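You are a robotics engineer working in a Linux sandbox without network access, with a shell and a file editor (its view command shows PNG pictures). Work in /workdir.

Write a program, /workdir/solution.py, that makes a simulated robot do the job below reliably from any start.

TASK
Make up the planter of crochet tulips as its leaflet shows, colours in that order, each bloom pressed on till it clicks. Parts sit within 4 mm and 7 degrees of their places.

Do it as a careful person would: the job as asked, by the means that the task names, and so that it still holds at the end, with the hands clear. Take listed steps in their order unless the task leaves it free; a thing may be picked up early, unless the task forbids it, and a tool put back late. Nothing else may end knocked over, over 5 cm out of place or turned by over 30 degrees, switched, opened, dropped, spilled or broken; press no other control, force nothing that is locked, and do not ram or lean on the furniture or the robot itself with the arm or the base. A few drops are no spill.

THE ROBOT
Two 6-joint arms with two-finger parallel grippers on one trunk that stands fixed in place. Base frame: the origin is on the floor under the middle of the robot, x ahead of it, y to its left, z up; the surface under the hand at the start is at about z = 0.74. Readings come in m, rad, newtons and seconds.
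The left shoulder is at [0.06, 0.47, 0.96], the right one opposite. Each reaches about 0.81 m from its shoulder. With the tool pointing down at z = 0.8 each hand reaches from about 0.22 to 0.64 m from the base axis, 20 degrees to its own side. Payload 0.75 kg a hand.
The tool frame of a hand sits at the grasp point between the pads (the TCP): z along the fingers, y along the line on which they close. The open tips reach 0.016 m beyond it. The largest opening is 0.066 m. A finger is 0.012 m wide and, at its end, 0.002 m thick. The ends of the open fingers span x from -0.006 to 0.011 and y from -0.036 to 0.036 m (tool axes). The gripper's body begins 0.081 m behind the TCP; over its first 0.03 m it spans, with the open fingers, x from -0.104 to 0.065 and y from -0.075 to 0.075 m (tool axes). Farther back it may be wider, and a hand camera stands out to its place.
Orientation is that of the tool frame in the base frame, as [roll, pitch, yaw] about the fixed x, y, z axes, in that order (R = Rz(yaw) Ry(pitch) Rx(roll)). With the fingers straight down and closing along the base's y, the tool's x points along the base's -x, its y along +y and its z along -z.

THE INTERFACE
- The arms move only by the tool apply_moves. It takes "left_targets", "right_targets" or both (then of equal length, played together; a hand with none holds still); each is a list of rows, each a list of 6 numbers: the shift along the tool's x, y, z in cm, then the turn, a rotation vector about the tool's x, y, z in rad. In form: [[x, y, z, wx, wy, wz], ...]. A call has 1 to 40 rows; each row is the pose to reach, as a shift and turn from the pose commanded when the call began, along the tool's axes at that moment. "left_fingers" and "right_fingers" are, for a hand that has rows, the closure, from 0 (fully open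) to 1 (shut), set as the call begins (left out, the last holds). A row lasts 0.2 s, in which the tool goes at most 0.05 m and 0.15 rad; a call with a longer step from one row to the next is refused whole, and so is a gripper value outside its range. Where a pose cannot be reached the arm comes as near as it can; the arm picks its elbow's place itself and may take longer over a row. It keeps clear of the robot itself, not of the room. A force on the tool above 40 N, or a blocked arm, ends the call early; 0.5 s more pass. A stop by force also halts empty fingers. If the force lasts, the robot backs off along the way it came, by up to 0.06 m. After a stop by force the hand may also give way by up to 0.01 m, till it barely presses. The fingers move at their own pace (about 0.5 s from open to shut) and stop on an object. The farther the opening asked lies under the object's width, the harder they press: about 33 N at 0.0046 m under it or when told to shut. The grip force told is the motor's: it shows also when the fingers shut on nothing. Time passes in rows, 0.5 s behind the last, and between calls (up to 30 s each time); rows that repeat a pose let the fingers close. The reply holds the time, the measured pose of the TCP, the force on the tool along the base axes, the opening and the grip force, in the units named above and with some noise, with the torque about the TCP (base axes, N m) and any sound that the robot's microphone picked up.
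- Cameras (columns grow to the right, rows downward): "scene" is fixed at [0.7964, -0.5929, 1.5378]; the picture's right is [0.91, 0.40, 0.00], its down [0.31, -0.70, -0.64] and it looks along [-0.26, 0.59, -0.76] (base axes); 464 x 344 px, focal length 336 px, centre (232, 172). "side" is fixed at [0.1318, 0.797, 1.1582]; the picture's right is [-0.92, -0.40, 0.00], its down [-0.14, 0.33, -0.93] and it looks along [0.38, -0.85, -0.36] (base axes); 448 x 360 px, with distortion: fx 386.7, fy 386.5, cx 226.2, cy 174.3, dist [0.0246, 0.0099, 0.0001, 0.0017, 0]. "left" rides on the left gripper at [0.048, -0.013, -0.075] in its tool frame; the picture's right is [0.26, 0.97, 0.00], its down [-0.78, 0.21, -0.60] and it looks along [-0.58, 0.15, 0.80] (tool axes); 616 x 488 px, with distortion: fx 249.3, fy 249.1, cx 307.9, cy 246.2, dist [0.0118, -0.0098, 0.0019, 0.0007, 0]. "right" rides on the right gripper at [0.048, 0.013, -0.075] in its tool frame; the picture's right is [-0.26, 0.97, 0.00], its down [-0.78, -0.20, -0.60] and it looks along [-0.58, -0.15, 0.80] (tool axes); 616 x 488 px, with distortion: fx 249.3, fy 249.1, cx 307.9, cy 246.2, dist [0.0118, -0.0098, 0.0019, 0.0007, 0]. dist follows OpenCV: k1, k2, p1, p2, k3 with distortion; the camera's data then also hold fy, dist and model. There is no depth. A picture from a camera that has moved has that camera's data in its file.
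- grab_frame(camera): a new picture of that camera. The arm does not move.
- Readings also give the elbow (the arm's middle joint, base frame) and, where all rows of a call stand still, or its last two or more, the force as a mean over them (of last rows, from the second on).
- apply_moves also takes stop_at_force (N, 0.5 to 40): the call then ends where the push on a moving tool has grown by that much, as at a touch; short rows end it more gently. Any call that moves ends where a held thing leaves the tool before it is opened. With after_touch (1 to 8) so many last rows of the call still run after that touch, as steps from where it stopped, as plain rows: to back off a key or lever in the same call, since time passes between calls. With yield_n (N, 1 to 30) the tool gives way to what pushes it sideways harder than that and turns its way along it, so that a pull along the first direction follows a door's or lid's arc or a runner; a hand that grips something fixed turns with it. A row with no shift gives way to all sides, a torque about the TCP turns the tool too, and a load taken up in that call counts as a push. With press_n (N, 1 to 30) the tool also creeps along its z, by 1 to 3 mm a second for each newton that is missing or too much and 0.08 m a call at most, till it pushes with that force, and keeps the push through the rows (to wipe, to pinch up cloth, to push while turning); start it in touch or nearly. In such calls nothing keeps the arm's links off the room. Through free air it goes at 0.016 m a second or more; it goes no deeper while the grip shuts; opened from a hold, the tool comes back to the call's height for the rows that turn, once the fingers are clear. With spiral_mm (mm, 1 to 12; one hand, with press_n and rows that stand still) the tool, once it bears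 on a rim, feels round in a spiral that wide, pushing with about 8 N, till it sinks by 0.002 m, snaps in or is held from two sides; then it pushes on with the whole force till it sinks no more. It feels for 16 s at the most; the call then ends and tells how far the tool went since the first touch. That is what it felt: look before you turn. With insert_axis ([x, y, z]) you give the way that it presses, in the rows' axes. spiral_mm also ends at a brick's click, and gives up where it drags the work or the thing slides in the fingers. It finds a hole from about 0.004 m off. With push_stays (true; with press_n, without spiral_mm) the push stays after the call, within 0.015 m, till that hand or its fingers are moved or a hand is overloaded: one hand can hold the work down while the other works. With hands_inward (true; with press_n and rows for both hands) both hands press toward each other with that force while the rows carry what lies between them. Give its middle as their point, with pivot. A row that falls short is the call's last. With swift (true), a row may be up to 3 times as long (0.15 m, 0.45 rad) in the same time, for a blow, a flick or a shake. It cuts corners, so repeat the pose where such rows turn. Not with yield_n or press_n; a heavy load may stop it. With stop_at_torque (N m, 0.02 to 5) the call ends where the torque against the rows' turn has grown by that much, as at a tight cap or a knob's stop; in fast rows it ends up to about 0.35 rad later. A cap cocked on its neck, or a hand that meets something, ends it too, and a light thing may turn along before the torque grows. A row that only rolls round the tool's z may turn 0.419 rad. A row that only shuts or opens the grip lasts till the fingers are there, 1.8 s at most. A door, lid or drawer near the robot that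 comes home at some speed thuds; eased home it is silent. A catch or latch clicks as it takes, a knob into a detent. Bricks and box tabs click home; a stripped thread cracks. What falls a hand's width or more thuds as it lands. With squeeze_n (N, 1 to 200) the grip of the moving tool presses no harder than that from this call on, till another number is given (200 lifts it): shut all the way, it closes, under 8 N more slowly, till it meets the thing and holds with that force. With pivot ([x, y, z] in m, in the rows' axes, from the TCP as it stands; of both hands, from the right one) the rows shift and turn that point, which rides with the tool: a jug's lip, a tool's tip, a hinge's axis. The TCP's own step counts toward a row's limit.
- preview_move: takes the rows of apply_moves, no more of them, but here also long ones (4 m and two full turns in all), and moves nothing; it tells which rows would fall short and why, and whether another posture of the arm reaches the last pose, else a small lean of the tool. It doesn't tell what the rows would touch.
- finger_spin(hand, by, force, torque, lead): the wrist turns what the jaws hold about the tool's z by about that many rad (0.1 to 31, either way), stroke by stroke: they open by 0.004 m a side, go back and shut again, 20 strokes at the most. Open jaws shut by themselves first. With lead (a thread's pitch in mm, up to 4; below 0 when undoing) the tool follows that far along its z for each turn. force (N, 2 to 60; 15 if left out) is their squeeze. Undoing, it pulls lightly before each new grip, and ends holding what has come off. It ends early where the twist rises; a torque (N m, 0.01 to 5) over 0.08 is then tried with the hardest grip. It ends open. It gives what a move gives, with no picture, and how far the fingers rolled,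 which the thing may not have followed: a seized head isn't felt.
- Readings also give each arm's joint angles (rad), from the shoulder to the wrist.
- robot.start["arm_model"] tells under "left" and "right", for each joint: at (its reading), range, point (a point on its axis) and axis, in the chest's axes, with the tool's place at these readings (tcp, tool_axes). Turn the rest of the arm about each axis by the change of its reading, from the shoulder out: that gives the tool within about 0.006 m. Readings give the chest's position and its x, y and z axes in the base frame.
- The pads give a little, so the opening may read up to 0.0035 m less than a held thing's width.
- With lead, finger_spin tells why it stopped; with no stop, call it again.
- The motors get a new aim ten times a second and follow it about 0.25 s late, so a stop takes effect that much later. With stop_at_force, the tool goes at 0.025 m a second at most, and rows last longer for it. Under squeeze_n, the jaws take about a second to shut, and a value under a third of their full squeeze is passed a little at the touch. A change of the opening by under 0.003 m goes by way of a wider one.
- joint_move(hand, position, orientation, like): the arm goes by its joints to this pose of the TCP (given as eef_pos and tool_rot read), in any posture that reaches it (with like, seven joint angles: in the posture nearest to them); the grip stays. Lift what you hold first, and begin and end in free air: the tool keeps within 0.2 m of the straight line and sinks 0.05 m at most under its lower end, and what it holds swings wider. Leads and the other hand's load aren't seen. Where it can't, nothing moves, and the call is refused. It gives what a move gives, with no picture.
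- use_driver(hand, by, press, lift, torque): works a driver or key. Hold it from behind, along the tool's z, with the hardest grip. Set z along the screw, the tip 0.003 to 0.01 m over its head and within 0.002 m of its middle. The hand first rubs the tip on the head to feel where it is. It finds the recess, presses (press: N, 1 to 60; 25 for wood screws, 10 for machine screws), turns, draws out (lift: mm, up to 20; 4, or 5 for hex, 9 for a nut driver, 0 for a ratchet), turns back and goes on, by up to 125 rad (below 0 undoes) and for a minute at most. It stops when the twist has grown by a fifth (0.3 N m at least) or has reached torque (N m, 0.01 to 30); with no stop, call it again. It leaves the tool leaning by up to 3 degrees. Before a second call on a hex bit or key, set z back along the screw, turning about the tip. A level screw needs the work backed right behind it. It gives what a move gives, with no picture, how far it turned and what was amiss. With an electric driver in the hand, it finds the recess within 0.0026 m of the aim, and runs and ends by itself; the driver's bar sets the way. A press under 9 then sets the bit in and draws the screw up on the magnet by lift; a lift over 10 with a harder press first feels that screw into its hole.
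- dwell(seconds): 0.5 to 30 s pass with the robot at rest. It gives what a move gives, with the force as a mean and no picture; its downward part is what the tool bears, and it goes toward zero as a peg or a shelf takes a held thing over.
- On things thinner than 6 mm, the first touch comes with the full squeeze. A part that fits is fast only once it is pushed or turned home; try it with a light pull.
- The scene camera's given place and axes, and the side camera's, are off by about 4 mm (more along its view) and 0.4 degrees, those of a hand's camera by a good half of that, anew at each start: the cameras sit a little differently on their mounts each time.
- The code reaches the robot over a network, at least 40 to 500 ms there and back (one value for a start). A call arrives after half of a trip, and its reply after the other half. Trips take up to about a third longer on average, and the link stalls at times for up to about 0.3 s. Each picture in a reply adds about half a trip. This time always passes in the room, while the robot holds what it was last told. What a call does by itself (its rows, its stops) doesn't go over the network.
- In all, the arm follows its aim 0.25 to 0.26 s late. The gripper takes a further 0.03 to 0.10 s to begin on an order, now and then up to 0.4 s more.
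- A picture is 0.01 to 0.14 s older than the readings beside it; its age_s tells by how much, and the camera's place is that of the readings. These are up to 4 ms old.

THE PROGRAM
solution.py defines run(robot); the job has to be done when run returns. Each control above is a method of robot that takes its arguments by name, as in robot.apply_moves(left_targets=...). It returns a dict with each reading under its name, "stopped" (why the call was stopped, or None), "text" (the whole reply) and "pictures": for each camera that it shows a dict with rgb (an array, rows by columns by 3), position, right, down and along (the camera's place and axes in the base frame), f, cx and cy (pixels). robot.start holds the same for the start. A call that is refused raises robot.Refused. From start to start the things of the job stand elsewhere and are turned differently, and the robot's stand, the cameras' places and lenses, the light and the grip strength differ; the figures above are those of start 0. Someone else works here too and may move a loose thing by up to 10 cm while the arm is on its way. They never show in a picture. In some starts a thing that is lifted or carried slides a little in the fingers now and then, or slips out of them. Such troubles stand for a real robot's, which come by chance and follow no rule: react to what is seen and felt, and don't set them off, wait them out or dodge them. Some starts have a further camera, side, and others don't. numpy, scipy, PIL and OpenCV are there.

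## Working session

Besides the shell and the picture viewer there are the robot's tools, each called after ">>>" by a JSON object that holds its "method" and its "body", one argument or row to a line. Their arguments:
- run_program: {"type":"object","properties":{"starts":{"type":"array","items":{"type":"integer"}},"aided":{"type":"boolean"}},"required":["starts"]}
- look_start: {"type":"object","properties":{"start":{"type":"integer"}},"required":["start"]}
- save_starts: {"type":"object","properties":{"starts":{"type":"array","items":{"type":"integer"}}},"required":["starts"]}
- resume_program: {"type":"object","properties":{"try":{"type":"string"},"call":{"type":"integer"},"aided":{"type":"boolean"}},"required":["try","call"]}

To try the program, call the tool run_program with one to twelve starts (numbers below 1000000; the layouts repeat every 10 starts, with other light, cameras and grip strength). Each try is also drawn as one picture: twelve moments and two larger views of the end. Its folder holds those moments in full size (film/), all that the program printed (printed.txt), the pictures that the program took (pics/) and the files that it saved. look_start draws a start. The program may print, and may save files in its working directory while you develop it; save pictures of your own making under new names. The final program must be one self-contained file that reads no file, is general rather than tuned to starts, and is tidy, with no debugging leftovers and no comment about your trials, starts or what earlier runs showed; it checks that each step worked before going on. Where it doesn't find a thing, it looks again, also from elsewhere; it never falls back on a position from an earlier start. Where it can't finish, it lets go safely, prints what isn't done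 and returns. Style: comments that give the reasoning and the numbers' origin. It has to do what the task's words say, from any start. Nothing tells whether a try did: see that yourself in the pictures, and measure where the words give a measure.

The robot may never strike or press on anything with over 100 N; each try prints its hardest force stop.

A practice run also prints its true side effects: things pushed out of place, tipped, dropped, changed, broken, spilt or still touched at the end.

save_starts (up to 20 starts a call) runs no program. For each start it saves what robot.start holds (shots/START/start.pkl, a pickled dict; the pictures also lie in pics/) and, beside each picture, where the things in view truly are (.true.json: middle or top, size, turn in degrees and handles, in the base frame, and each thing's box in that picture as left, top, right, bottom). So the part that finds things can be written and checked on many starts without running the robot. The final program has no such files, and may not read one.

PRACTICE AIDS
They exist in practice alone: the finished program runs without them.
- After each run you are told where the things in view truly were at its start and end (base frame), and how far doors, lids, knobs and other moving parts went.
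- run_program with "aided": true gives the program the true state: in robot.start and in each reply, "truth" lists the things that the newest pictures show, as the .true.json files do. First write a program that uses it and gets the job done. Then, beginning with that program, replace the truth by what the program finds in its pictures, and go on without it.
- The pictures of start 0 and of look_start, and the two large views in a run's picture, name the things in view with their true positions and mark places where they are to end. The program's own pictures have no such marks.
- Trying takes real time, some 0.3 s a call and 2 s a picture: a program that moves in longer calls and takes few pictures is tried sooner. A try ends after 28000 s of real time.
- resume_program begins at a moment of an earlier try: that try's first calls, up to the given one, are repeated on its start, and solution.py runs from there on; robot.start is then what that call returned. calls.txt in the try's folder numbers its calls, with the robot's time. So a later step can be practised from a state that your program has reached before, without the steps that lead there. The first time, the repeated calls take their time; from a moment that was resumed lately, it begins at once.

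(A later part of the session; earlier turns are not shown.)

```bash
cd /workdir && cat src/60_bench.py src/70_handling.py
```

```text
# ----------------------------------------------------------------------------
# The bench: what is where, and looking and moving about on it
# ----------------------------------------------------------------------------

# Places of the left camera (x, y, z) and the spots on the table that it looks at
# (x, y); the right one mirrors them. They cover all that the arm can reach from
# several sides, and turn each joint enough to calibrate it.
SURVEY = np.array([(.25, .45, 1.10, .40, .45), (.45, .52, 1.12, .64, .47), (.42, .50, 1.05, .45, .10),
                   (.55, .40, 1.10, .50, .17), (.52, .33, 1.10, .70, .28), (.46, .16, 1.06, .76, .00),
                   (.38, .12, 1.12, .56, .02), (.28, .08, 1.10, .40, -.06), (.32, .14, 1.05, .70, .20),
                   (.35, .22, 1.08, .50, .42), (.30, .25, 1.12, .48, .24), (.22, .30, 1.10, .30, .14),
                   (.24, .16, 1.10, .25, -.02), (.27, .42, 1.10, .26, .26), (.30, .42, 1.05, .62, .05)])

KIT = [PLANTER_KIND, PAD_KIND, RACK_KIND, *BLOOM_KINDS.values(), TOADSTOOL_KIND] + [LEAVES_KIND, STEM_KIND] * 5
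SEEN_WELL = 0.4  # true parts have half of their outline or more confirmed, ghosts a quarter


class Bench:
    def __init__(self, robot):
        self.link = Link(robot)
        self.arms = list(self.link.arms.values())
        self.parts = [Part(kind) for kind in KIT]
        self.planter, self.pad, self.rack = self.parts[:3]
        self.clutter = Clutter()

    def placed(self, without=()):
        """The parts whose places are known, apart from those in a hand."""
        held = [arm.held for arm in self.arms]
        return [part for part in self.parts if not part.lost and part not in held and part not in without]

    def space(self, arm, without=(), other_postures=None):
        """What an arm must avoid, with the other arm where it is or in the given postures."""
        other = arm.other
        postures = [other.q] if other_postures is None else other_postures
        moving = [arm_skin(other, q, other.opening) for q in postures]
        if other.held:
            moving += [other.chain.tool(q).place(other.load) for q in postures]
        return Space(arm, np.vstack([self.clutter.skin] + [part.skin for part in self.placed(without)]),
                     np.vstack(moving))

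    def go(self, arm, q, opening=None):
        """Take an arm to a posture by a free way, setting the fingers to opening where there is most room."""
        space = self.space(arm)
        if opening is not None and abs(opening - arm.opening) > 2 * MM:
            path = space.route(arm.q, q, min(arm.opening, opening))
            room = space.room(path, max(arm.opening, opening))
            roomy = np.argmax(room >= min(room.max(), TRAVEL_ROOM))
            if roomy:
                arm.follow(path[:roomy + 1])
            arm.fingers(opening)
        if np.abs(q - arm.q).max() > 0.02:
            arm.follow(space.route(arm.q, q, arm.opening, arm.load))

    def park(self, arm):
        self.go(arm, arm.parked)
        if not arm.aim_known:
            arm.regain_aim()

    def look(self, arm):
        """Take a picture, and note the loose parts that are no longer where they were."""
        view = arm.look()
        self.clutter.carve(view)
        for part in self.placed():
            if not part.fitted and length(part.pose.p - view.pose.p) < 0.45 and view.emptiness(part.skin) > 0.55:
                print(f"The {part.kind.name} has left its place.")
                part.lost = True
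        return view

    def tour(self):
        """Pictures of the whole table from high above all things, by one arm after the other."""
        views = []
        for arm in self.arms:
            mirror = np.array([1, np.sign(arm.chain.shoulder[1]), 1])
            for row in SURVEY:
                pose = arm.looking(row[:3] * mirror, np.r_[row[3:], TABLE_Z + 0.02] * mirror, 14 * DEG)
                arm.follow(np.linspace(arm.q, arm.chain.solve(pose), 20))
                views.append(arm.look())
            arm.follow(np.linspace(arm.q, arm.parked, 20))
        return views

    def survey(self):
        """Calibrate the arms and find the kit. Returns the pictures."""
        for arm in self.arms:
            arm.follow(np.linspace(arm.q, arm.parked, 20), learn=False)
            arm.regain_aim()
        views = self.tour()
        for arm in self.arms:
            arm.learn_camera([view for view in views if view.arm is arm])
        calibrate(views, {arm.side: arm.chain for arm in self.arms})
        self.find_lost(Slices(views), standing_only=True)
        self.level(views)
        for view in views:
            self.clutter.carve(view)
        self.clutter.forget(self.placed())
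        return views

    def level(self, views):
        """Calibration leaves the table a few mm off level: fit a plane through the parts' feet."""
        feet = np.array([part.pose.p - part.kind.rests[0].p for part in self.placed()])
        if len(feet) < 8:
            raise Trouble("the kit is not on the table")
        middle = feet.mean(0)
        slope = least_squares(lambda slope: (feet - middle) @ np.r_[slope[:2], 1] + slope[2], np.zeros(3),
                              loss="soft_l1", f_scale=1 * MM).x
        R = swing(unit(np.r_[slope[:2], 1]), UP)
        anchor = Pose(np.r_[middle[:2], TABLE_Z + slope[2]] - R @ middle, R)
        for arm in self.arms:
            arm.chain.anchor = anchor
        for thing in views + self.placed():
            thing.pose = anchor @ thing.pose
        for part in self.placed():
            guess = self.guess(part, 3)
            fit([guess], views, 3 * MM)
            part.pose = guess.pose

    def rivals(self, part, pose):
        """The green things near a green part, whose outlines can't be told from its own."""
        return [other for other in self.placed([part]) if length(other.pose.p - pose.p) < 0.22
                and {part.kind, other.kind} <= {STEM_KIND, LEAVES_KIND}]

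    def guess(self, part, shift_mm):
        """A guess that a part is where it was last seen, resting as it did."""
        kind, pose = part.kind, part.pose
        on_table = abs(pose.R[2, 2]) > 0.99 and abs(part.skin[:, 2].min() - TABLE_Z) < 4 * MM
        if on_table and pose.R[2, 2] > 0:
            pose = standing(*pose.p[:2], yaw_of(pose))
        tops = [other.skin[:, 2].max() for other in (self.rack, self.pad)
                if other is not part and not other.lost and other.kind.shape.gap(other.pose.local(pose.p)) < 0]
        lean = 0.3 if on_table else 2.5
        swivel = np.clip(shift_mm * MM / length(kind.shape.corners[:, :2]).max() / DEG, 0.5, 6)
        return Guess(EYELETS if part is self.pad and part.fitted else kind.shape, pose,
                     spread((shift_mm, shift_mm, 1), (lean, lean, swivel)), floor=max(tops, default=0) + 1 * MM,
                     rivals=self.rivals(part, pose))

    def find_lost(self, slices, standing_only=False):
        lost = [part for part in self.parts if part.lost]
        for kind in dict.fromkeys(part.kind for part in lost):
            wanted = [part for part in lost if part.kind is kind]
            rests = kind.rests[:1] if standing_only else kind.rests
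            for part, guess in zip(wanted, slices.find(kind, len(wanted), rests, self.placed())):
                self.update(part, guess.pose)

    def update(self, part, pose):
        """Note where a part is. All that is fitted rides with the planter and the pad."""
        if part is self.planter and part.pose or part is self.pad and part.fitted:
            shift = part.kind.like(pose, part.pose) @ part.pose.inverse()
            for rider in self.parts:
                if rider.fitted or rider is self.planter:
                    rider.pose = shift @ rider.pose
        else:
            part.pose = part.kind.like(pose, part.pose) if part.fitted else pose
        part.lost = False

    def watch(self, arm, points, eyes, nearest, without=(), other_postures=None):
        """Take an arm to the best place from which it sees these points, and look."""
        space = self.space(arm, other_postures=other_postures)
        for q in itertools.islice(lookouts(space, points, self.placed(without), eyes, nearest), 6):
            try:
                self.go(arm, q, FULL_OPENING)
            except NoWay:
                continue
            return self.look(arm)
        raise Trouble(f"the {arm.side} arm has no place to watch from")


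# ----------------------------------------------------------------------------
# Handling: taking a part, setting it down, fitting it, dragging the planter
# ----------------------------------------------------------------------------

HOVER = 14 * MM  # a part is measured so far above its opening: clear of it, yet close to it in the pictures
# The task allows 4 mm and 7 degrees; the rest is left for the error of measuring.
PLACE_LIMIT, TURN_LIMIT = 3 * MM, 5 * DEG


def misfit(kind, pose, seat):
    """How far a part is off its seat, as a share of what is allowed."""
    turned = length(rotvec_of(kind.like(pose, seat).R @ seat.R.T))
    return max(length(pose.p - seat.p) / PLACE_LIMIT, turned / TURN_LIMIT)


class Worker(Bench):
    def measure(self, part, views, shift_mm=4):
        """Place a part more exactly. If the views don't confirm it, it is lost."""
        guess = self.guess(part, shift_mm)
        fit([guess], views, 2 * shift_mm * MM)
        if guess.agreement < SEEN_WELL:
            part.lost = True
            raise Trouble(f"the {part.kind.name} is not where it was")
        self.update(part, guess.pose)

    def held_guess(self, arm, floor=0.0):
        """A guess that a part sits in the fingers as it did. It may swing about the line on which they close."""
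        tool, part = arm.tool, arm.held
        pose, across = tool @ arm.grip, tool.R[:, 1]
        ahead = unit(np.cross(across, pose.R[:, 2]))
        frame = Pose(tool.place(PINCH), np.c_[ahead, across, np.cross(ahead, across)])
        swivel = 8 if part.kind is LEAVES_KIND else 1
        return Guess(part.kind.shape, pose, spread((2.5, 1.2, 2.5), (1.5, 4, swivel)), frame, floor,
                     self.rivals(part, pose))

    def measure_grip(self, arm, views, floor=0.0):
        guess = self.held_guess(arm, floor)
        fit([guess], views, 5 * MM)
        if guess.agreement > SEEN_WELL:
            arm.grip = arm.tool.inverse() @ guess.pose

    def grasp(self, part, move):
        """Shut a hand on a part, after a last look at it."""
        arm, kind, hold = move.arm, part.kind, move.hold
        self.park(arm.other)
        if not arm.aim_known:
            self.park(arm)
        self.go(arm, arm.chain.solve(backed_off(move.source @ hold.tool, kind.approach)), hold.opening(WIDE))
        self.measure(part, [self.look(arm)])
        source = kind.like(part.pose, move.source)
        tool = source @ hold.tool
        try:
            arm.straight(backed_off(tool, np.multiply(kind.approach, 0.35)))
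            arm.straight(tool, stride=0.005)
            if arm.settle(tool.place(PINCH), PINCH, 1 * MM) > 3 * MM:
                raise Trouble(f"something keeps the hand from the {kind.name}")
            grip = arm.tool.inverse() @ source
            arm.fingers(0)
            if abs(arm.opening - hold.width) > min(3 * MM, hold.width / 2):
                raise Trouble(f"the hand missed the {kind.name}")
        except Trouble:
            part.lost = True
            arm.fingers(hold.opening(WIDE))
            arm.straight(backed_off(arm.tool, kind.approach))
            raise
        # The jaws draw the part to their middle.
        arm.held, arm.hold = part, hold
        arm.grip = grip.shifted([0, -grip.place(hold.tool.place(PINCH))[1], 0])

    def take(self, part, move):
        arm = move.arm
        self.grasp(part, move)
        arm.straight(arm.tool.shifted(UP * part.kind.lift), stride=0.006)
        self.measure_grip(arm, [self.look(arm)])

    def let_go(self, arm):
        part = arm.release()
        arm.fingers(arm.opening + LOOSE)
        arm.straight(backed_off(arm.tool, WITHDRAWAL), stride=0.006)
        return part

    def set_down(self, arm, target):
        self.go(arm, arm.chain.solve(target.shifted(UP * SETTING_RISE) @ arm.grip.inverse()))
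        self.measure_grip(arm, [self.look(arm)])
        arm.straight(target.shifted(UP * 4 * MM) @ arm.grip.inverse(), stride=0.005, relax=False)
        arm.lower(arm.grip.p, target.p, 2, 3 * MM)
        part = self.let_go(arm)
        part.pose = target
        self.measure(part, [self.look(arm)])

    def drag(self, move, path):
        """Slide the planter, which is too heavy to lift, through these poses."""
        arm = move.arm
        self.grasp(self.planter, move)
        try:
            now = arm.tool
            arm.follow(arm.chain.solve(path @ path[0].inverse() @ now), stride=0.006, learn=False)
        finally:
            if arm.held:
                self.let_go(arm)
        self.measure(self.planter, [self.look(arm), self.watch(arm.other, self.planter.pose.place(
            PAD_KIND.tips + 46 * MM * UP), [], 0.25, [self.planter])], 6)

    def sight(self, arm, slot, way):
        """Measure the held part and what is to take it in the same pictures, from two sides or more.

        The other arm looks on from where it is clear of the tool poses in way.
        """
        kind, host = slot.kind, slot.below.part
        mouth = slot.pose.place(kind.tips + UP * kind.depth)
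        points = np.vstack([mouth + UP * rise for rise in (-10 * MM * (host.kind is STEM_KIND), HOVER, HOVER + 8 * MM)])
        nearest = 0.11 + 0.8 * length(kind.tips).max()
        eyes, views = [arm.chain.camera(arm.q).p], []
        for attempt in range(3):
            views.append(self.watch(arm.other, points, eyes, nearest, [host], arm.chain.solve(stacked(way))))
            eyes.append(views[-1].pose.p)
            if not attempt:
                views.append(self.look(arm))
            held, below = self.held_guess(arm), self.guess(host, 2.5)
            fit([held, below], views, 5 * MM)
            doubt = max(np.hypot(held.doubt(tip), below.doubt(host.pose.local(point)))
                        for tip, point in zip(kind.tips, mouth))
            if min(held.agreement, below.agreement) > SEEN_WELL and doubt < 2 * kind.aim:
                break
        if below.agreement < SEEN_WELL:
            self.planter.lost = True
            raise Trouble(f"the place for the {kind.name} is not where it was")
        if held.agreement < SEEN_WELL:
            raise Trouble(f"the {kind.name} can't be made out in the fingers")
        arm.grip = arm.tool.inverse() @ held.pose
        self.update(host, below.pose)

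    def fit_in(self, arm, slot, target):
        """Put the held part in its slot, turned as in target, and let go of it there."""
        kind, snaps = slot.kind, self.link.snaps
        clicks = kind in BLOOM_KINDS.values()

        def tool(rise):
            return kind.like(slot.pose, target) @ standing(0, 0, z=rise) @ arm.grip.inverse()

        def clicked():
            return clicks and self.link.snaps > snaps

        self.go(arm, arm.chain.solve(tool(kind.depth + HOVER)))
        for _ in range(3):
            self.sight(arm, slot, [tool(kind.depth + HOVER), tool(0), backed_off(tool(0), WITHDRAWAL)])
            if misfit(kind, arm.tool @ arm.grip, slot.pose.shifted(UP * (kind.depth + HOVER))) < 2:
                break
            arm.straight(tool(kind.depth + HOVER), stride=0.004)
        floor = self.pad.skin[:, 2].max() if self.pad.fitted else self.planter.skin[:, 2].max()
        try:
            arm.come_down_to(tool(kind.depth + 3 * MM), arm.grip.place(kind.tips), kind.aim)
            arm.slide(-6 * MM * UP, 2 * MM)
            for _ in range(3):  # a part may slide up in the fingers, and then has to go deeper
                arm.lower(arm.grip.p, slot.pose.p, kind.force, max(kind.depth / 8, 3 * MM), clicked)
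                if clicked():
                    break
                expected = arm.tool @ arm.grip
                self.measure_grip(arm, [self.look(arm), self.look(arm.other)], floor + 1 * MM)
                if (arm.tool @ arm.grip).p[2] - expected.p[2] < 1.5 * MM:
                    break
            if not (clicked() if clicks else misfit(kind, arm.tool @ arm.grip, slot.pose) < 1.2):
                raise Trouble(f"the {kind.name} did not go home")
        except Trouble:
            if arm.held:
                rise = (slot.pose.p - (arm.tool @ arm.grip).p)[2] + kind.depth + HOVER
                arm.straight(arm.tool.shifted(UP * rise), stride=0.005, learn=False)
            raise
        part = self.let_go(arm)
        if part is self.pad and part.pose.R[1, 0] < 0:  # its first hole shall be on the robot's left
            part.pose = part.pose @ standing(0, 0, np.pi, 0)
        elif part is not self.pad:
            part.pose = kind.like(part.pose, slot.pose)
        self.check(slot, part, [self.look(arm), self.look(arm.other)])
        self.park(arm.other)

    def check(self, slot, part, views):
        """Count a part as fitted if the views show it in its slot."""
        part.fitted, slot.part = True, part
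        guess = self.guess(part, 2)
        fit([guess], views, 4 * MM)
        if guess.agreement > SEEN_WELL:
            part.pose = part.kind.like(guess.pose, part.pose)
        if guess.agreement < SEEN_WELL or misfit(part.kind, part.pose, slot.pose) > 1:
            part.fitted, slot.part = False, None
            raise Trouble(f"the {part.kind.name} does not sit in its place")
```

```bash
cd /workdir && cat src/80_job.py dev/dry.py dry2.sh dev/h.py dev/e1.py lib.py build.py
```

```text
# ----------------------------------------------------------------------------
# The job
# ----------------------------------------------------------------------------

RESTING_COST = 2.5  # a rest on the table is worth avoiding as much as a strained posture and a tight gap together
CORRIDOR = 45 * MM  # beside the dragged planter, for the hand on its wall
SPINE = np.outer(np.linspace(-130, 130, 9), [1, 0, 0]) * MM  # the planter lies within PLANTER_RADIUS of these
PLANTER_RADIUS = 43 * MM


def drag_paths(start, sites, bend, count=13):
    """Poses on the ways from start to sites. The larger bend is, the later they go sideways."""
    share = np.linspace(0, 1, count)
    shift, turned = sites.p - start.p, wrap(yaw_of(sites) - yaw_of(start), np.pi)
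    return standing(start.p[0] + np.multiply.outer(shift[..., 0], share),
                    start.p[1] + np.multiply.outer(shift[..., 1], share ** bend),
                    yaw_of(start) + np.multiply.outer(turned, share))


class Job(Worker):
    def __init__(self, robot):
        super().__init__(robot)
        self.root = Slot(PLANTER_KIND, part=self.planter)
        self.steps = []  # the leaflet's steps, each a list of slots
        self.path = None  # along which the planter is still to be dragged

    def read_steps(self, colours):
        pad = Slot(PAD_KIND, self.root)
        stems = [Slot(STEM_KIND, pad, hole[:2]) for hole in HOLES[:5]]
        self.steps = [[pad], stems, [Slot(LEAVES_KIND, stem) for stem in stems],
                      [Slot(BLOOM_KINDS[colour], stem) for colour, stem in zip(colours, stems)],
                      [Slot(TOADSTOOL_KIND, pad, HOLES[5, :2])]]

    @property
    def slots(self):
        return [slot for step in self.steps for slot in step]

    def loose(self, kind=None):
        return [part for part in self.placed([self.planter, self.rack])
                if not part.fitted and kind in (None, part.kind)]

    # -- Where the planter is to be filled --

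    def choose_site(self):
        """Find the place for the planter at which all parts are easiest to fit, and the way there.

        The arms reach neither all of its holes from one side nor all parts from the other.
        """
        start = self.planter.pose
        x, y, turned = np.mgrid[0.3:0.62:0.02, -0.16:0.2:0.02, -45:46:15].reshape(3, -1)
        sites = standing(np.r_[start.p[0], x], np.r_[start.p[1], y], yaw_of(start) + np.r_[0, turned] * DEG)
        sites = sites @ standing(0, 0, np.pi * (sites.R[:, 1, 0] < 0), 0)
        fixed = np.vstack([self.clutter.skin, self.rack.skin])
        start_gap = level_gaps(fixed, start.place(SPINE)).min() - PLANTER_RADIUS
        bends, costs = (1, 3, 8), []
        for bend in bends:
            spines = drag_paths(start, sites, bend).place(SPINE)
            gaps = level_gaps(fixed, spines).min(-1) - PLANTER_RADIUS
            cost = np.where(gaps.min(1) > min(15 * MM, start_gap - 2 * MM), 0.1 * bend, np.inf)
            cost += 2 * np.clip(1 - gaps[:, -1] / (50 * MM), 0, 1)
            free = np.isfinite(cost)
            for part in self.loose():
                if part.kind is not STEM_KIND:
                    in_way = level_gaps(part.skin, spines[free]).min((1, 2)) < PLANTER_RADIUS + CORRIDOR
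                    cost[free] += in_way * RESTING_COST * (2 if part.kind is TOADSTOOL_KIND else 1)
            costs.append(cost)
        cost = np.min(costs, axis=0) + 2 + 8 * length(sites.p - start.p) + np.abs(np.r_[0, turned]) / 15
        cost[0] = 2 * np.clip(1 - start_gap / (50 * MM), 0, 1)
        free = np.flatnonzero(np.isfinite(cost))
        for slot in self.slots:
            cost[free] += self.fitting_cost(slot, sites[free])
        best = cost.argmin()
        self.path = drag_paths(start, sites[best], bends[np.argmin(costs, axis=0)[best]]) if best else None

    def fitting_cost(self, slot, sites):
        """The arms' strain in filling a slot with the planter at each site, with a rest on the way if need be."""
        kind, costs = slot.kind, []
        holds = [hold for hold in kind.holds if hold.fits and hold.tilt == 45 and (kind is PAD_KIND or hold.dislike < 0.3)]
        dislike = np.array([hold.dislike for hold in holds])
        for arm in self.arms:
            goal = Stop(arm, kind, slot.planned(sites), holds, kind.depth + HOVER).strain + dislike
            if kind is TOADSTOOL_KIND:  # the flowers beside it leave room only for a hand that comes from across
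                goal = goal[:, [5, 6, 7, 17, 18, 19]]
            starts = Stop(arm, kind, stacked([part.pose for part in self.loose(kind)]), holds).strain.min(1)
            rest = np.inf if kind is STEM_KIND else RESTING_COST * (2 if kind is TOADSTOOL_KIND else 1)
            costs.append((goal.min(1) + np.minimum(starts.min(0), rest)).min(1))
        return np.minimum(np.min(costs, axis=0), 30)

    def move_planter(self):
        """One move toward having the planter at its site: clear a part away, or drag it a stretch."""
        spines = self.path.place(SPINE).reshape(-1, 3)
        in_way = [part for part in self.loose() if part.kind is not STEM_KIND
                  and level_gaps(part.skin, spines).min() < PLANTER_RADIUS + CORRIDOR]
        moves = [(self.plan_part(part, self.slot_for(part), True, direct=False), part) for part in in_way]
        if moves:
            return self.carry_out(*min(moves, key=lambda pair: pair[0].cost), None)
        start, holds = self.planter.pose, PLANTER_KIND.holds
        path = self.path[length(self.path.p - start.p).argmin():]
        share = np.linspace(0, 1, len(path.p))
        # The way begins where the planter truly is, and joins the planned one at its end.
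        first = PLANTER_KIND.like(start, path[0])
        path = standing(*(path.p + np.outer(1 - share, first.p - path[0].p)).T[:2],
                        yaw_of(path) + (1 - share) * wrap(yaw_of(first) - yaw_of(path[0])))
        if len(path.p) < 3:
            self.path = None
            return
        stops = [[Stop(arm, PLANTER_KIND, poses, holds, rise) for arm in self.arms]
                 for poses, rise in ((path[:1], None), (path[2:], 0))]
        for stop in stops[0] + stops[1]:
            stop.cost[:, 1] = np.inf  # it can't be turned end for end
        move = first_move(self.spaces(self.planter), *stops, goal_cost=6 * (1 - share[2:]) + 2 * (share[2:] < 1))
        if not move.arm:
            raise Trouble("no hand can drag the planter")
        self.drag(move, path[:length(path.p - move.target.p).argmin() + 1])

    # -- Planning the moves of one part --

    def spaces(self, part, without=()):
        return [self.space(arm, [part, *without], [arm.other.parked]) for arm in self.arms]

    def slot_for(self, part):
        return next(slot for slot in self.slots if slot.kind is part.kind and not slot.part)

    def resting_places(self, part):
        """Free places on the table for a part, and what speaks against each."""
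        kind, random = part.kind, np.random.default_rng(0)
        upright = part.pose.R[2, 2] > 0.9
        # A toadstool stands only on its point, and a stem not at all; all else is best left standing.
        rests = kind.rests[1:2] if kind in (TOADSTOOL_KIND, STEM_KIND) else kind.rests[:1 if upright else 2]
        x, y, yaw = random.uniform((0.2, -0.42, 0), (0.66, 0.6, 2 * np.pi), (1500 if kind.round else 6000, 3)).T
        places = standing(x, y, yaw) @ stacked(rests)[random.integers(len(rests), size=len(x))]
        things = [self.clutter.skin] + [other.skin for other in self.placed([part])]
        skin = kind.shape.skin
        footprints = places.place(skin[random.choice(len(skin), 60)].tolist() + kind.shape.corners[::7].tolist())
        gaps = level_gaps(np.vstack(things), footprints).min(1)
        if self.path:
            spines = self.path.place(SPINE).reshape(-1, 3)
            gaps = np.minimum(gaps, level_gaps(spines, footprints, 0.2).min(1) - PLANTER_RADIUS - CORRIDOR)
        free = gaps > 12 * MM
        cost = RESTING_COST + 2 * np.clip(1 - gaps / (60 * MM), 0, 1) ** 2 + 2 * length(places.p - part.pose.p)
        best = np.flatnonzero(free)[np.argsort(cost[free])][:700 if kind.round else 2500]
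        return places[best], cost[best]

    def plan(self, parts, slot):
        """The best first move toward filling a slot with one of these parts, and that part."""
        for rests in (False, True):
            move, part = min([(self.plan_part(part, slot, rests), part) for part in parts], key=lambda pair: pair[0].cost)
            if move.cost < RESTING_COST * (4 if slot.kind in (STEM_KIND, TOADSTOOL_KIND) else 2):
                break
        return move, part

    def plan_part(self, part, slot, rests, direct=True):
        """The first move toward a slot. rests allows rests on the table, and without direct there has to be one."""
        kind, holds, spaces = part.kind, list(part.kind.holds), self.spaces(part)
        holder = next((arm for arm in self.arms if arm.held is part), None)
        if holder:
            holds.append(Hold(holder.grip.inverse(), holder.hold.width, fits=holder.hold.fits))
        seat = slot.pose if direct else slot.planned(self.path[-1] if self.path else self.planter.pose)
        starts = [Stop(arm, kind, part.pose[None], holds) for arm in self.arms]
        goals = [Stop(arm, kind, seat[None], holds, kind.depth + HOVER) for arm in self.arms]
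        for start, goal in zip(starts, goals):
            goal.cost[..., [not hold.fits for hold in holds]] = np.inf
            if not direct:  # the planter is not yet there
                goal.checked = set(np.ndindex(goal.cost.shape))
            if holder:
                start.cost[:], start.checked = np.inf, {(0, 0, len(holds) - 1)}
                start.cost[0, 0, -1] = 0 if start.arm is holder else np.inf
        places, cost = self.resting_places(part) if rests else (None, [])
        if not len(cost):
            return first_move(spaces, starts, goals) if direct else Move()
        puts, picks = ([Stop(arm, kind, places, holds, rise) for arm in self.arms] for rise in (SETTING_RISE, None))
        for pick in picks:
            pick.cost[..., len(kind.holds):] = np.inf
        return first_move(spaces, starts, goals, 0.0, puts, picks, cost, direct)

    def carry_out(self, move, part, slot):
        if not move.arm:
            raise Trouble(f"there is no way to move the {part.kind.name}")
        if move.arm.held is not part:
            self.take(part, move)
        if move.last:
            self.fit_in(move.arm, slot, move.target)
        else:
            self.set_down(move.arm, move.target)

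    def in_order(self, slots):
        """A step's slots, in an order that keeps the filled ones out of the hand's way."""
        middle = np.mean([part.pose.p for part in self.parts if part.kind in {slot.kind for slot in slots}], axis=0)
        shoulder = min((arm.chain.shoulder for arm in self.arms), key=lambda shoulder: length(shoulder - middle))
        if slots[0].kind is LEAVES_KIND:  # the far row first, since the hand comes from across
            across = self.pad.pose.R[:, 1]
            ahead = across * np.sign(across @ (self.pad.pose.p - shoulder))
            return sorted(slots, key=lambda slot: -round(ahead @ (slot.pose.p - self.pad.pose.p) / (8 * MM)))
        return sorted(slots, key=lambda slot: -length(slot.pose.p - shoulder))

    def advance(self):
        """Make the next move. Returns whether anything was left to do."""
        for arm in self.arms:
            if arm.held:
                slot = self.in_order([slot for slot in self.slots if slot.kind is arm.held.kind and not slot.part])[0]
                self.carry_out(*self.plan([arm.held], slot), slot)
                return True
        if self.path:
            self.move_planter()
            return True
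        empty = next(filter(None, ([slot for slot in step if not slot.part] for step in self.steps)), None)
        if not empty:
            return False
        for slot in self.in_order(empty):
            move, part = self.plan(self.loose(slot.kind), slot)
            if move.arm:
                break
        self.carry_out(move, part, slot)
        return True
# kinematic dry run of the whole job on stored worlds:  dry.py N [N...]   (V=1 verbose)
exec(open('/workdir/lib.py').read())
VB=int(os.environ.get('V',0))
def setq(self,pose): self.q=self.chain.solve(pose)
def _follow(self,path,*a,**k): self.q=np.array(path[-1])
Arm.follow=_follow
Arm.settle=lambda self,*a:0
Arm.come_down_to=lambda self,pose,*a:setq(self,pose)
Arm.slide=lambda self,shift,*a:setq(self,self.tool.shifted(shift))
def _lower(self,point,bottom,*a): setq(self,self.tool.shifted(bottom-self.tool.place(point))); self.link.snaps+=1
Arm.lower=_lower
def _fingers(self,o,*a): self.opening=min(o,FULL_OPENING) if o>0 else self.link.width
Arm.fingers=_fingers
Arm.regain_aim=lambda self:setattr(self,'aim_known',True)
def fit(gs,views,reach=0):
    for g in gs: g.agreement=1; g.covariance=np.eye(6)*1e-10
class Dry(Job):
    def look(self,arm): return types.SimpleNamespace(pose=arm.chain.camera(arm.q))
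    def grasp(self,part,move): self.link.width=move.hold.width; super().grasp(part,move)
    def watch(self,arm,points,eyes,*a,**k):
        v=super().watch(arm,points,eyes,*a,**k); m=points.mean(0); d=v.pose.p-m
        if eyes: e=eyes[0]-m; self.out.append('(%d,%d)'%(length(d)*100,abs(wrap(np.arctan2(d[1],d[0])-np.arctan2(e[1],e[0])))/DEG))
        return v
    def carry_out(self,m,part,slot):
        if m.arm:
            t=m.target@m.hold.tool
            self.out.append('%s%s:%s%.1f'%(part.kind.name[:2],'' if m.last else '>[%d,%d]'%tuple(m.target.p[:2]*100),m.arm.side[0].upper(),m.cost)+('h%dt%d'%(np.arctan2(t.R[1,2],t.R[0,2])/DEG,np.arccos(-t.R[2,2])/DEG) if VB else ''))
        super().carry_out(m,part,slot)
    def drag(self,m,path):
        self.out.append('DRAG:%s%.1f@%d[%d,%d,%d]'%(m.arm.side[0].upper(),m.cost,m.hold.tool.place(PINCH)[0]*1e3,*(path.p[-1,:2]*100),yaw_of(path[-1])/DEG)); super().drag(m,path)
def make(n):
    link,parts,C=world(n); b=Dry(link.robot); b.link=link; b.arms=list(link.arms.values()); b.clutter=C; b.out=[]
    for a in b.arms: a.aim_known=True
    for p in parts:
        q=next(x for x in b.parts if x.kind is p.kind and x.lost); q.pose=p.pose; q.lost=False
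    C.forget(b.placed()); b.read_steps(list(BLOOMS)); return b
def dry(b,tag):
    t0=time.time(); b.choose_site(); b.out.append('site %s %.0fs'%('stay' if not b.path else '[%d,%d,%d]'%(*(b.path.p[-1,:2]*100),yaw_of(b.path[-1])/DEG),time.time()-t0))
    try:
        for k in range(60):
            if not b.advance(): b.out.append('DONE'); break
    except Trouble as t: b.out.append('!!! '+str(t))
    print(tag,' '.join(b.out),'%.0fs'%(time.time()-t0),flush=True)
if __name__=='__main__':
    for n in map(int,sys.argv[1:]): dry(make(n),n)
export OMP_NUM_THREADS=1 OPENBLAS_NUM_THREADS=1
timeout 560 python3 dev/dry.py 1 2 3 4 5 > /tmp/o1 2>&1 & timeout 560 python3 dev/dry.py 6 7 8 9 10 > /tmp/o2 2>&1; wait; cat /tmp/o1 /tmp/o2
# ---- dev harness ----
import pickle,time,types,glob,os
np.set_printoptions(precision=1,suppress=True,linewidth=170)
DEV=types.SimpleNamespace(calls=0,views=[],truth=[],start=None,t=0,log=open('log.txt','w'),bench=None)
_call=Link.call
def _logged(self,name,**k):
    DEV.calls+=1
    r=_call(self,name,**k)
    if r.get('truth'): DEV.truth=r['truth']
    DEV.t=r.get('time_s',DEV.t); DEV.last=r
    odd=[l for l in r['text'].splitlines() if l.startswith('heard')]+([r['stopped']] if r['stopped'] else [])
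    if odd: log('  !',name,odd)
    return r
Link.call=_logged
def log(*a): print(f'[{DEV.calls} {DEV.t:.0f}s]',*a,file=DEV.log,flush=True)
_look=Arm.look
def _looked(self):
    v=_look(self); v.call=DEV.calls; v.truth=DEV.truth; v.n=len(DEV.views); DEV.views.append(v); return v
Arm.look=_looked
def P2(p): return None if p is None else (np.array(p.p),np.array(p.R))
def dump_views():
    pickle.dump(dict(start=DEV.start,state=state(DEV.bench),views=[dict(rgb=v.rgb,side=v.arm.side,q=v.q,opening=v.opening,oq=v.other[1:],lens=v.lens,distortion=v.distortion,focal=v.focal,pose=P2(v.pose),call=v.call,truth=v.truth,fits=getattr(v,'fits',[])) for v in DEV.views]),open('views.pkl','wb'))
SHAPES=dict(PLANTER=PLANTER,PAD=PAD,EYELETS=EYELETS,RACK=RACK,STEM=STEM,LEAVES=LEAVES,TOADSTOOL=TOADSTOOL,**BLOOMS)
def shname(s): return next((k for k,x in SHAPES.items() if x is s),'?')
_fit=fit
def fit(guesses,views,reach=8*MM):
    before=[g.pose for g in guesses]; _fit(guesses,views,reach)
    if len(views)<=4 and not getattr(DEV,'quiet',0):
        rec=[(shname(g.shape),P2(g.pose),P2(b),g.spread,P2(g.frame),g.floor,[(shname(r.kind.shape),P2(r.pose)) for r in g.rivals]) for g,b in zip(guesses,before)]
        for v in views: v.fits=getattr(v,'fits',[])+[rec]
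        log('  fit',[v.n for v in views],*[f"{shname(g.shape)} a{g.agreement:.2f} s{g.shown/MM:.0f} d{(g.pose.p-b.p)/MM} r{rotvec_of(g.pose.R@b.R.T)/DEG} q{g.doubt(np.zeros(3))/MM:.1f}" for g,b in zip(guesses,before)])
_find=Slices.find
def _quiet_find(self,*a):
    DEV.quiet=1; r=_find(self,*a); DEV.quiet=0; log('  find',a[0].name,len(self.views),[(round(g.agreement,2),(g.pose.p/MM).round().tolist(),round(g.pose.R[2,2],2)) for g in r]); return r
Slices.find=_quiet_find
def state(b):
    return dict(calls=DEV.calls,arms=[dict({k:getattr(a,k,None) for k in('trim','aim','aim_known','grey','finger_pixels')},errors=a.chain.errors,anchor=P2(a.chain.anchor),grip=P2(a.grip),held=b.parts.index(a.held) if a.held else None) for a in b.arms],
        parts=[(P2(p.pose),p.fitted,p.lost) for p in b.parts],seen=b.clutter.seen_through.astype(np.uint8),extra=b.dev_state() if hasattr(b,'dev_state') else None)
def checkpoint(b,tag=''):
    pickle.dump(dict(start=DEV.start,state=state(b)),open(f'ck{DEV.calls}.pkl','wb')); log('CHECKPOINT',DEV.calls,tag)
def restore(b,s):
    for a,d in zip(b.arms,s['arms']):
        for k in('trim','aim','aim_known','grey','finger_pixels'): setattr(a,k,d[k])
        a.chain.errors=d['errors']; a.chain.anchor=Pose(*d['anchor']); a.grip=d['grip'] and Pose(*d['grip']); a.held=None if d['held'] is None else b.parts[d['held']]
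    for p,(pose,f,*l) in zip(b.parts,s['parts']): p.pose=pose and Pose(*pose); p.fitted=f; p.lost=l[0] if l else False
    b.clutter.seen_through=s['seen'].astype(int)
def begin(robot,cls,ck=None):
    if ck:
        d=pickle.load(open(glob.glob('/workdir/runs/'+ck)[0],'rb')); DEV.start=d['start']; b=cls(types.SimpleNamespace(start=d['start'])); b.link.robot=robot; restore(b,d['state']); DEV.calls=d['state']['calls']
        if d['state']['extra'] is not None: b.dev_restore(d['state']['extra'])
        b.link.call('dwell',seconds=0.5)
    else:
        DEV.start={k:v for k,v in robot.start.items() if k!='truth'}; b=cls(robot)
    DEV.bench=b; return b
def tr(*names):
    for t in DEV.truth:
        if any(n in t['name'] for n in names): log('   truth',t['name'],t['centre'],'yaw',t['yaw'],'tilt',t['tilt'],t['foot_top_z'])
def tn(part):
    p=part.pose.place(part.kind.shape.corners).mean(0); key={'planter':'planter','pad':'pad'}.get(part.kind.name,part.kind.name.split()[-1])
    T=[t for t in DEV.truth if key in t['name']]
    if T: t=min(T,key=lambda t:length(np.array(t['centre'])-p)); log('   truth',t['name'],t['centre'],'yaw',t['yaw'],'tilt',t['tilt'],t['foot_top_z'])
def one(b,arm,part,holds,target):
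    sp=[b.space(arm,[part])]
    m=first_move(sp,[Stop(arm,part.kind,part.pose[None],holds)],[Stop(arm,part.kind,target[None],holds,SETTING_RISE)])
    log('PLAN',part.kind.name,m.cost); assert m.arm
    b.take(part,m); log('opening',arm.opening/MM,'grip err',(arm.grip@m.hold.tool).p/MM,rotvec_of((m.hold.tool@arm.grip).R)/DEG); tn(part)
    b.set_down(arm,m.target); log('down',part.pose.p/MM,yaw_of(part.pose)/DEG); tn(part)
def run(robot):
    b=begin(robot,Worker,'034_start1/ck66.pkl'); L=b.arms[0]
    try:
        leaves=[p for p in b.parts if p.kind is LEAVES_KIND]; H=LEAVES_KIND.holds
        for part,hs,t in ((leaves[2],H[6:],standing(.52,.5,0.5)),(leaves[0],H[6:8],standing(.36,.3,0.)),(leaves[0],H[8:10],standing(.39,.3,0.)),(leaves[0],H[10:],standing(.36,.3,0.))):
            try: one(b,L,part,hs,t)
            except (Trouble,AssertionError) as t:
                log('TROUBLE',t,L.opening/MM); b.look(L); tn(part); part.lost=False
        one(b,L,b.pad,PAD_KIND.holds,standing(.28,.13,90*DEG)); checkpoint(b,'pad away')
        pl=b.planter; goal=standing(.47,.07,90*DEG)
        hs=[Hold(h.tool,h.width,(h.tool.place(PINCH)[0]/.04)**2) for h in PLANTER_KIND.holds]
        m=first_move([b.space(L,[pl])],[Stop(L,pl.kind,pl.pose[None],hs)],[Stop(L,pl.kind,goal[None],hs,0)]); log('PLAN',m.cost,m.hold.tool.place(PINCH),m.source.R,m.target.R)
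        b.grasp(pl,m); log('opening',L.opening/MM); tn(pl); b.look(L)
        L.straight(m.target@L.grip.inverse(),stride=0.006,learn=False); tn(pl); b.look(L); log((L.tool@L.grip).p/MM,yaw_of(L.tool@L.grip)/DEG)
        b.let_go(L); b.look(L); tn(pl)
    finally: dump_views()
import sys,glob,pickle,time,types,os; sys.path.insert(0,'/workdir')
for _f in sorted(glob.glob('/workdir/src/*.py')): exec(compile(open(_f).read(),_f,'exec'))
from mont import mont
from tools_truth import truth
np.set_printoptions(precision=2,suppress=True,linewidth=170)
def toview(d,link):
    v=View.__new__(View); v.__dict__.update({k:x for k,x in d.items() if k not in('hands','cache','tool')}); v.pose=Pose(*d['pose']); v.arm=link.arms[d['side']]; o=v.arm.other
    v.other=(o,o.chain.solve(Pose(np.array([0.30,np.sign(o.chain.shoulder[1])*0.5,1.05]),leaning(0,0.1))),.066)
    if 'hands' in d:
        p,R,op=d['hands'][o.side]; v.other=(o,o.chain.solve(Pose(p,R)),op); v.tools={s:Pose(*h[:2]) for s,h in d['hands'].items()}
    return v
def bgr(v,rot=True): return np.ascontiguousarray(v.rgb[::-1,::-1,::-1] if rot else v.rgb[...,::-1])
def survey(n):
    d=pickle.load(open(f'/workdir/data/cal{n}.pkl','rb'))
    link=Link(types.SimpleNamespace(start=d['start']))
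    for s,a in link.arms.items(): a.chain.errors=d['errors'][s]
    V=[toview(x,link) for x in d['views']]
    for a in link.arms.values(): a.learn_camera([v for v in V if v.arm is a])
    return link,V,d['points']
PAL={'other':(128,128,0),'white':(255,255,255),'dark':(60,60,60),'table':(120,160,220),'purple':(140,0,220),'pink':(255,130,200),'soil':(110,60,10),'clay':(255,110,40),'wood':(240,210,140),'red':(255,0,0),'yellow':(255,240,0),'green':(0,190,0),'hidden':(0,0,0)}
def labim(L): return np.array([PAL[k][::-1] for k in COLOUR],np.uint8)[L]
def crop(v,gs,px=300,c=None,half=None,gamma=.7,lab=False,found=True):
    """zoom on guesses with model outline (cyan) and found edges (magenta)"""
    if c is None: c=gs[0].pose.place(gs[0].shape.corners).mean(0)
    if half is None: half=length(gs[0].pose.place(gs[0].shape.corners)-c).max()*1.2
    uv=v.project(c); h=half/v.pixel_size(c); k=px/(2*h)
    M=np.array([[-k,0,px/2+k*uv[0]],[0,-k,px/2+k*uv[1]]])
    im=cv2.warpAffine(labim(v.labels) if lab else (255*(v.rgb[...,::-1]/255.)**gamma).astype(np.uint8),M,(px,px),flags=cv2.INTER_NEAREST if lab else cv2.INTER_CUBIC)
    def dots(P,col):
        for x,y in v.project(P)@M[:,:2].T+M[:,2]:
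            if 0<=x<px and 0<=y<px: cv2.circle(im,(int(x*4),int(y*4)),4,col,-1,cv2.LINE_AA,2)
    for g in gs:
        P=g.shape.outline(g.pose.local(v.pose.p))[0]
        if len(P): dots(g.pose.place(P),(255,255,0))
        if found:
            e=trace(g,v,2*MM,True); ok=np.isfinite(e.offset)
            if ok.any(): dots(e.points[ok]+e.outward[ok]*e.offset[ok,None],(255,0,255))
    return im
ALLK={k.name:k for k in [PLANTER_KIND,PAD_KIND,RACK_KIND,STEM_KIND,LEAVES_KIND,TOADSTOOL_KIND,*BLOOM_KINDS.values()]}
def world(n):
    d=pickle.load(open(f'/workdir/data/cal{n}.pkl','rb')); w=pickle.load(open(f'/workdir/data/world{n}.pkl','rb'))
    link=Link(types.SimpleNamespace(start=d['start']))
    for s,a in link.arms.items(): a.chain.errors=d['errors'][s]; a.chain.anchor=Pose(*w['anchor']); a.q=a.parked
    C=Clutter(); C.seen_through=w['seen']
    return link,[Part(ALLK[k],Pose(p,R)) for k,p,R in w['parts']],C
SHAPES=dict(PLANTER=PLANTER,PAD=PAD,EYELETS=EYELETS,RACK=RACK,STEM=STEM,LEAVES=LEAVES,TOADSTOOL=TOADSTOOL,**BLOOMS)
def rundir(r):
    return sorted(glob.glob(f'/workdir/runs/{r}*' if r else '/workdir/runs/*'))[-1]
def load(r=''):
    d=pickle.load(open(rundir(r)+'/views.pkl','rb')); link=Link(types.SimpleNamespace(start=d['start'])); V=[]
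    for a,s in zip(link.arms.values(),d['state']['arms']):
        a.chain.errors=s['errors']; a.chain.anchor=Pose(*s['anchor']); a.grey=s['grey']; a.finger_pixels=s['finger_pixels']
    for x in d['views']:
        v=View.__new__(View); v.__dict__.update(x); v.pose=Pose(*x['pose']); v.arm=link.arms[x['side']]; v.other=(v.arm.other,*x['oq']); V.append(v)
    return link,V,d['state']
def guesses(rec,before=False):
    return [Guess(SHAPES[n],Pose(*(b if before else p)),sp,Pose(*f),fl,[types.SimpleNamespace(kind=types.SimpleNamespace(shape=SHAPES[k]),pose=Pose(*q)) for k,q in rv]) for n,p,b,sp,f,fl,rv in rec]
#!/usr/bin/env python3
import sys,glob
s=''.join(open(f).read() for f in sorted(glob.glob('/workdir/src/*.py')))
for f in sys.argv[1:]: s+='\n\n'+open(f).read()
open('/workdir/solution.py','w').write(s.rstrip('\n')+'\n')
compile(s,'solution.py','exec')
```

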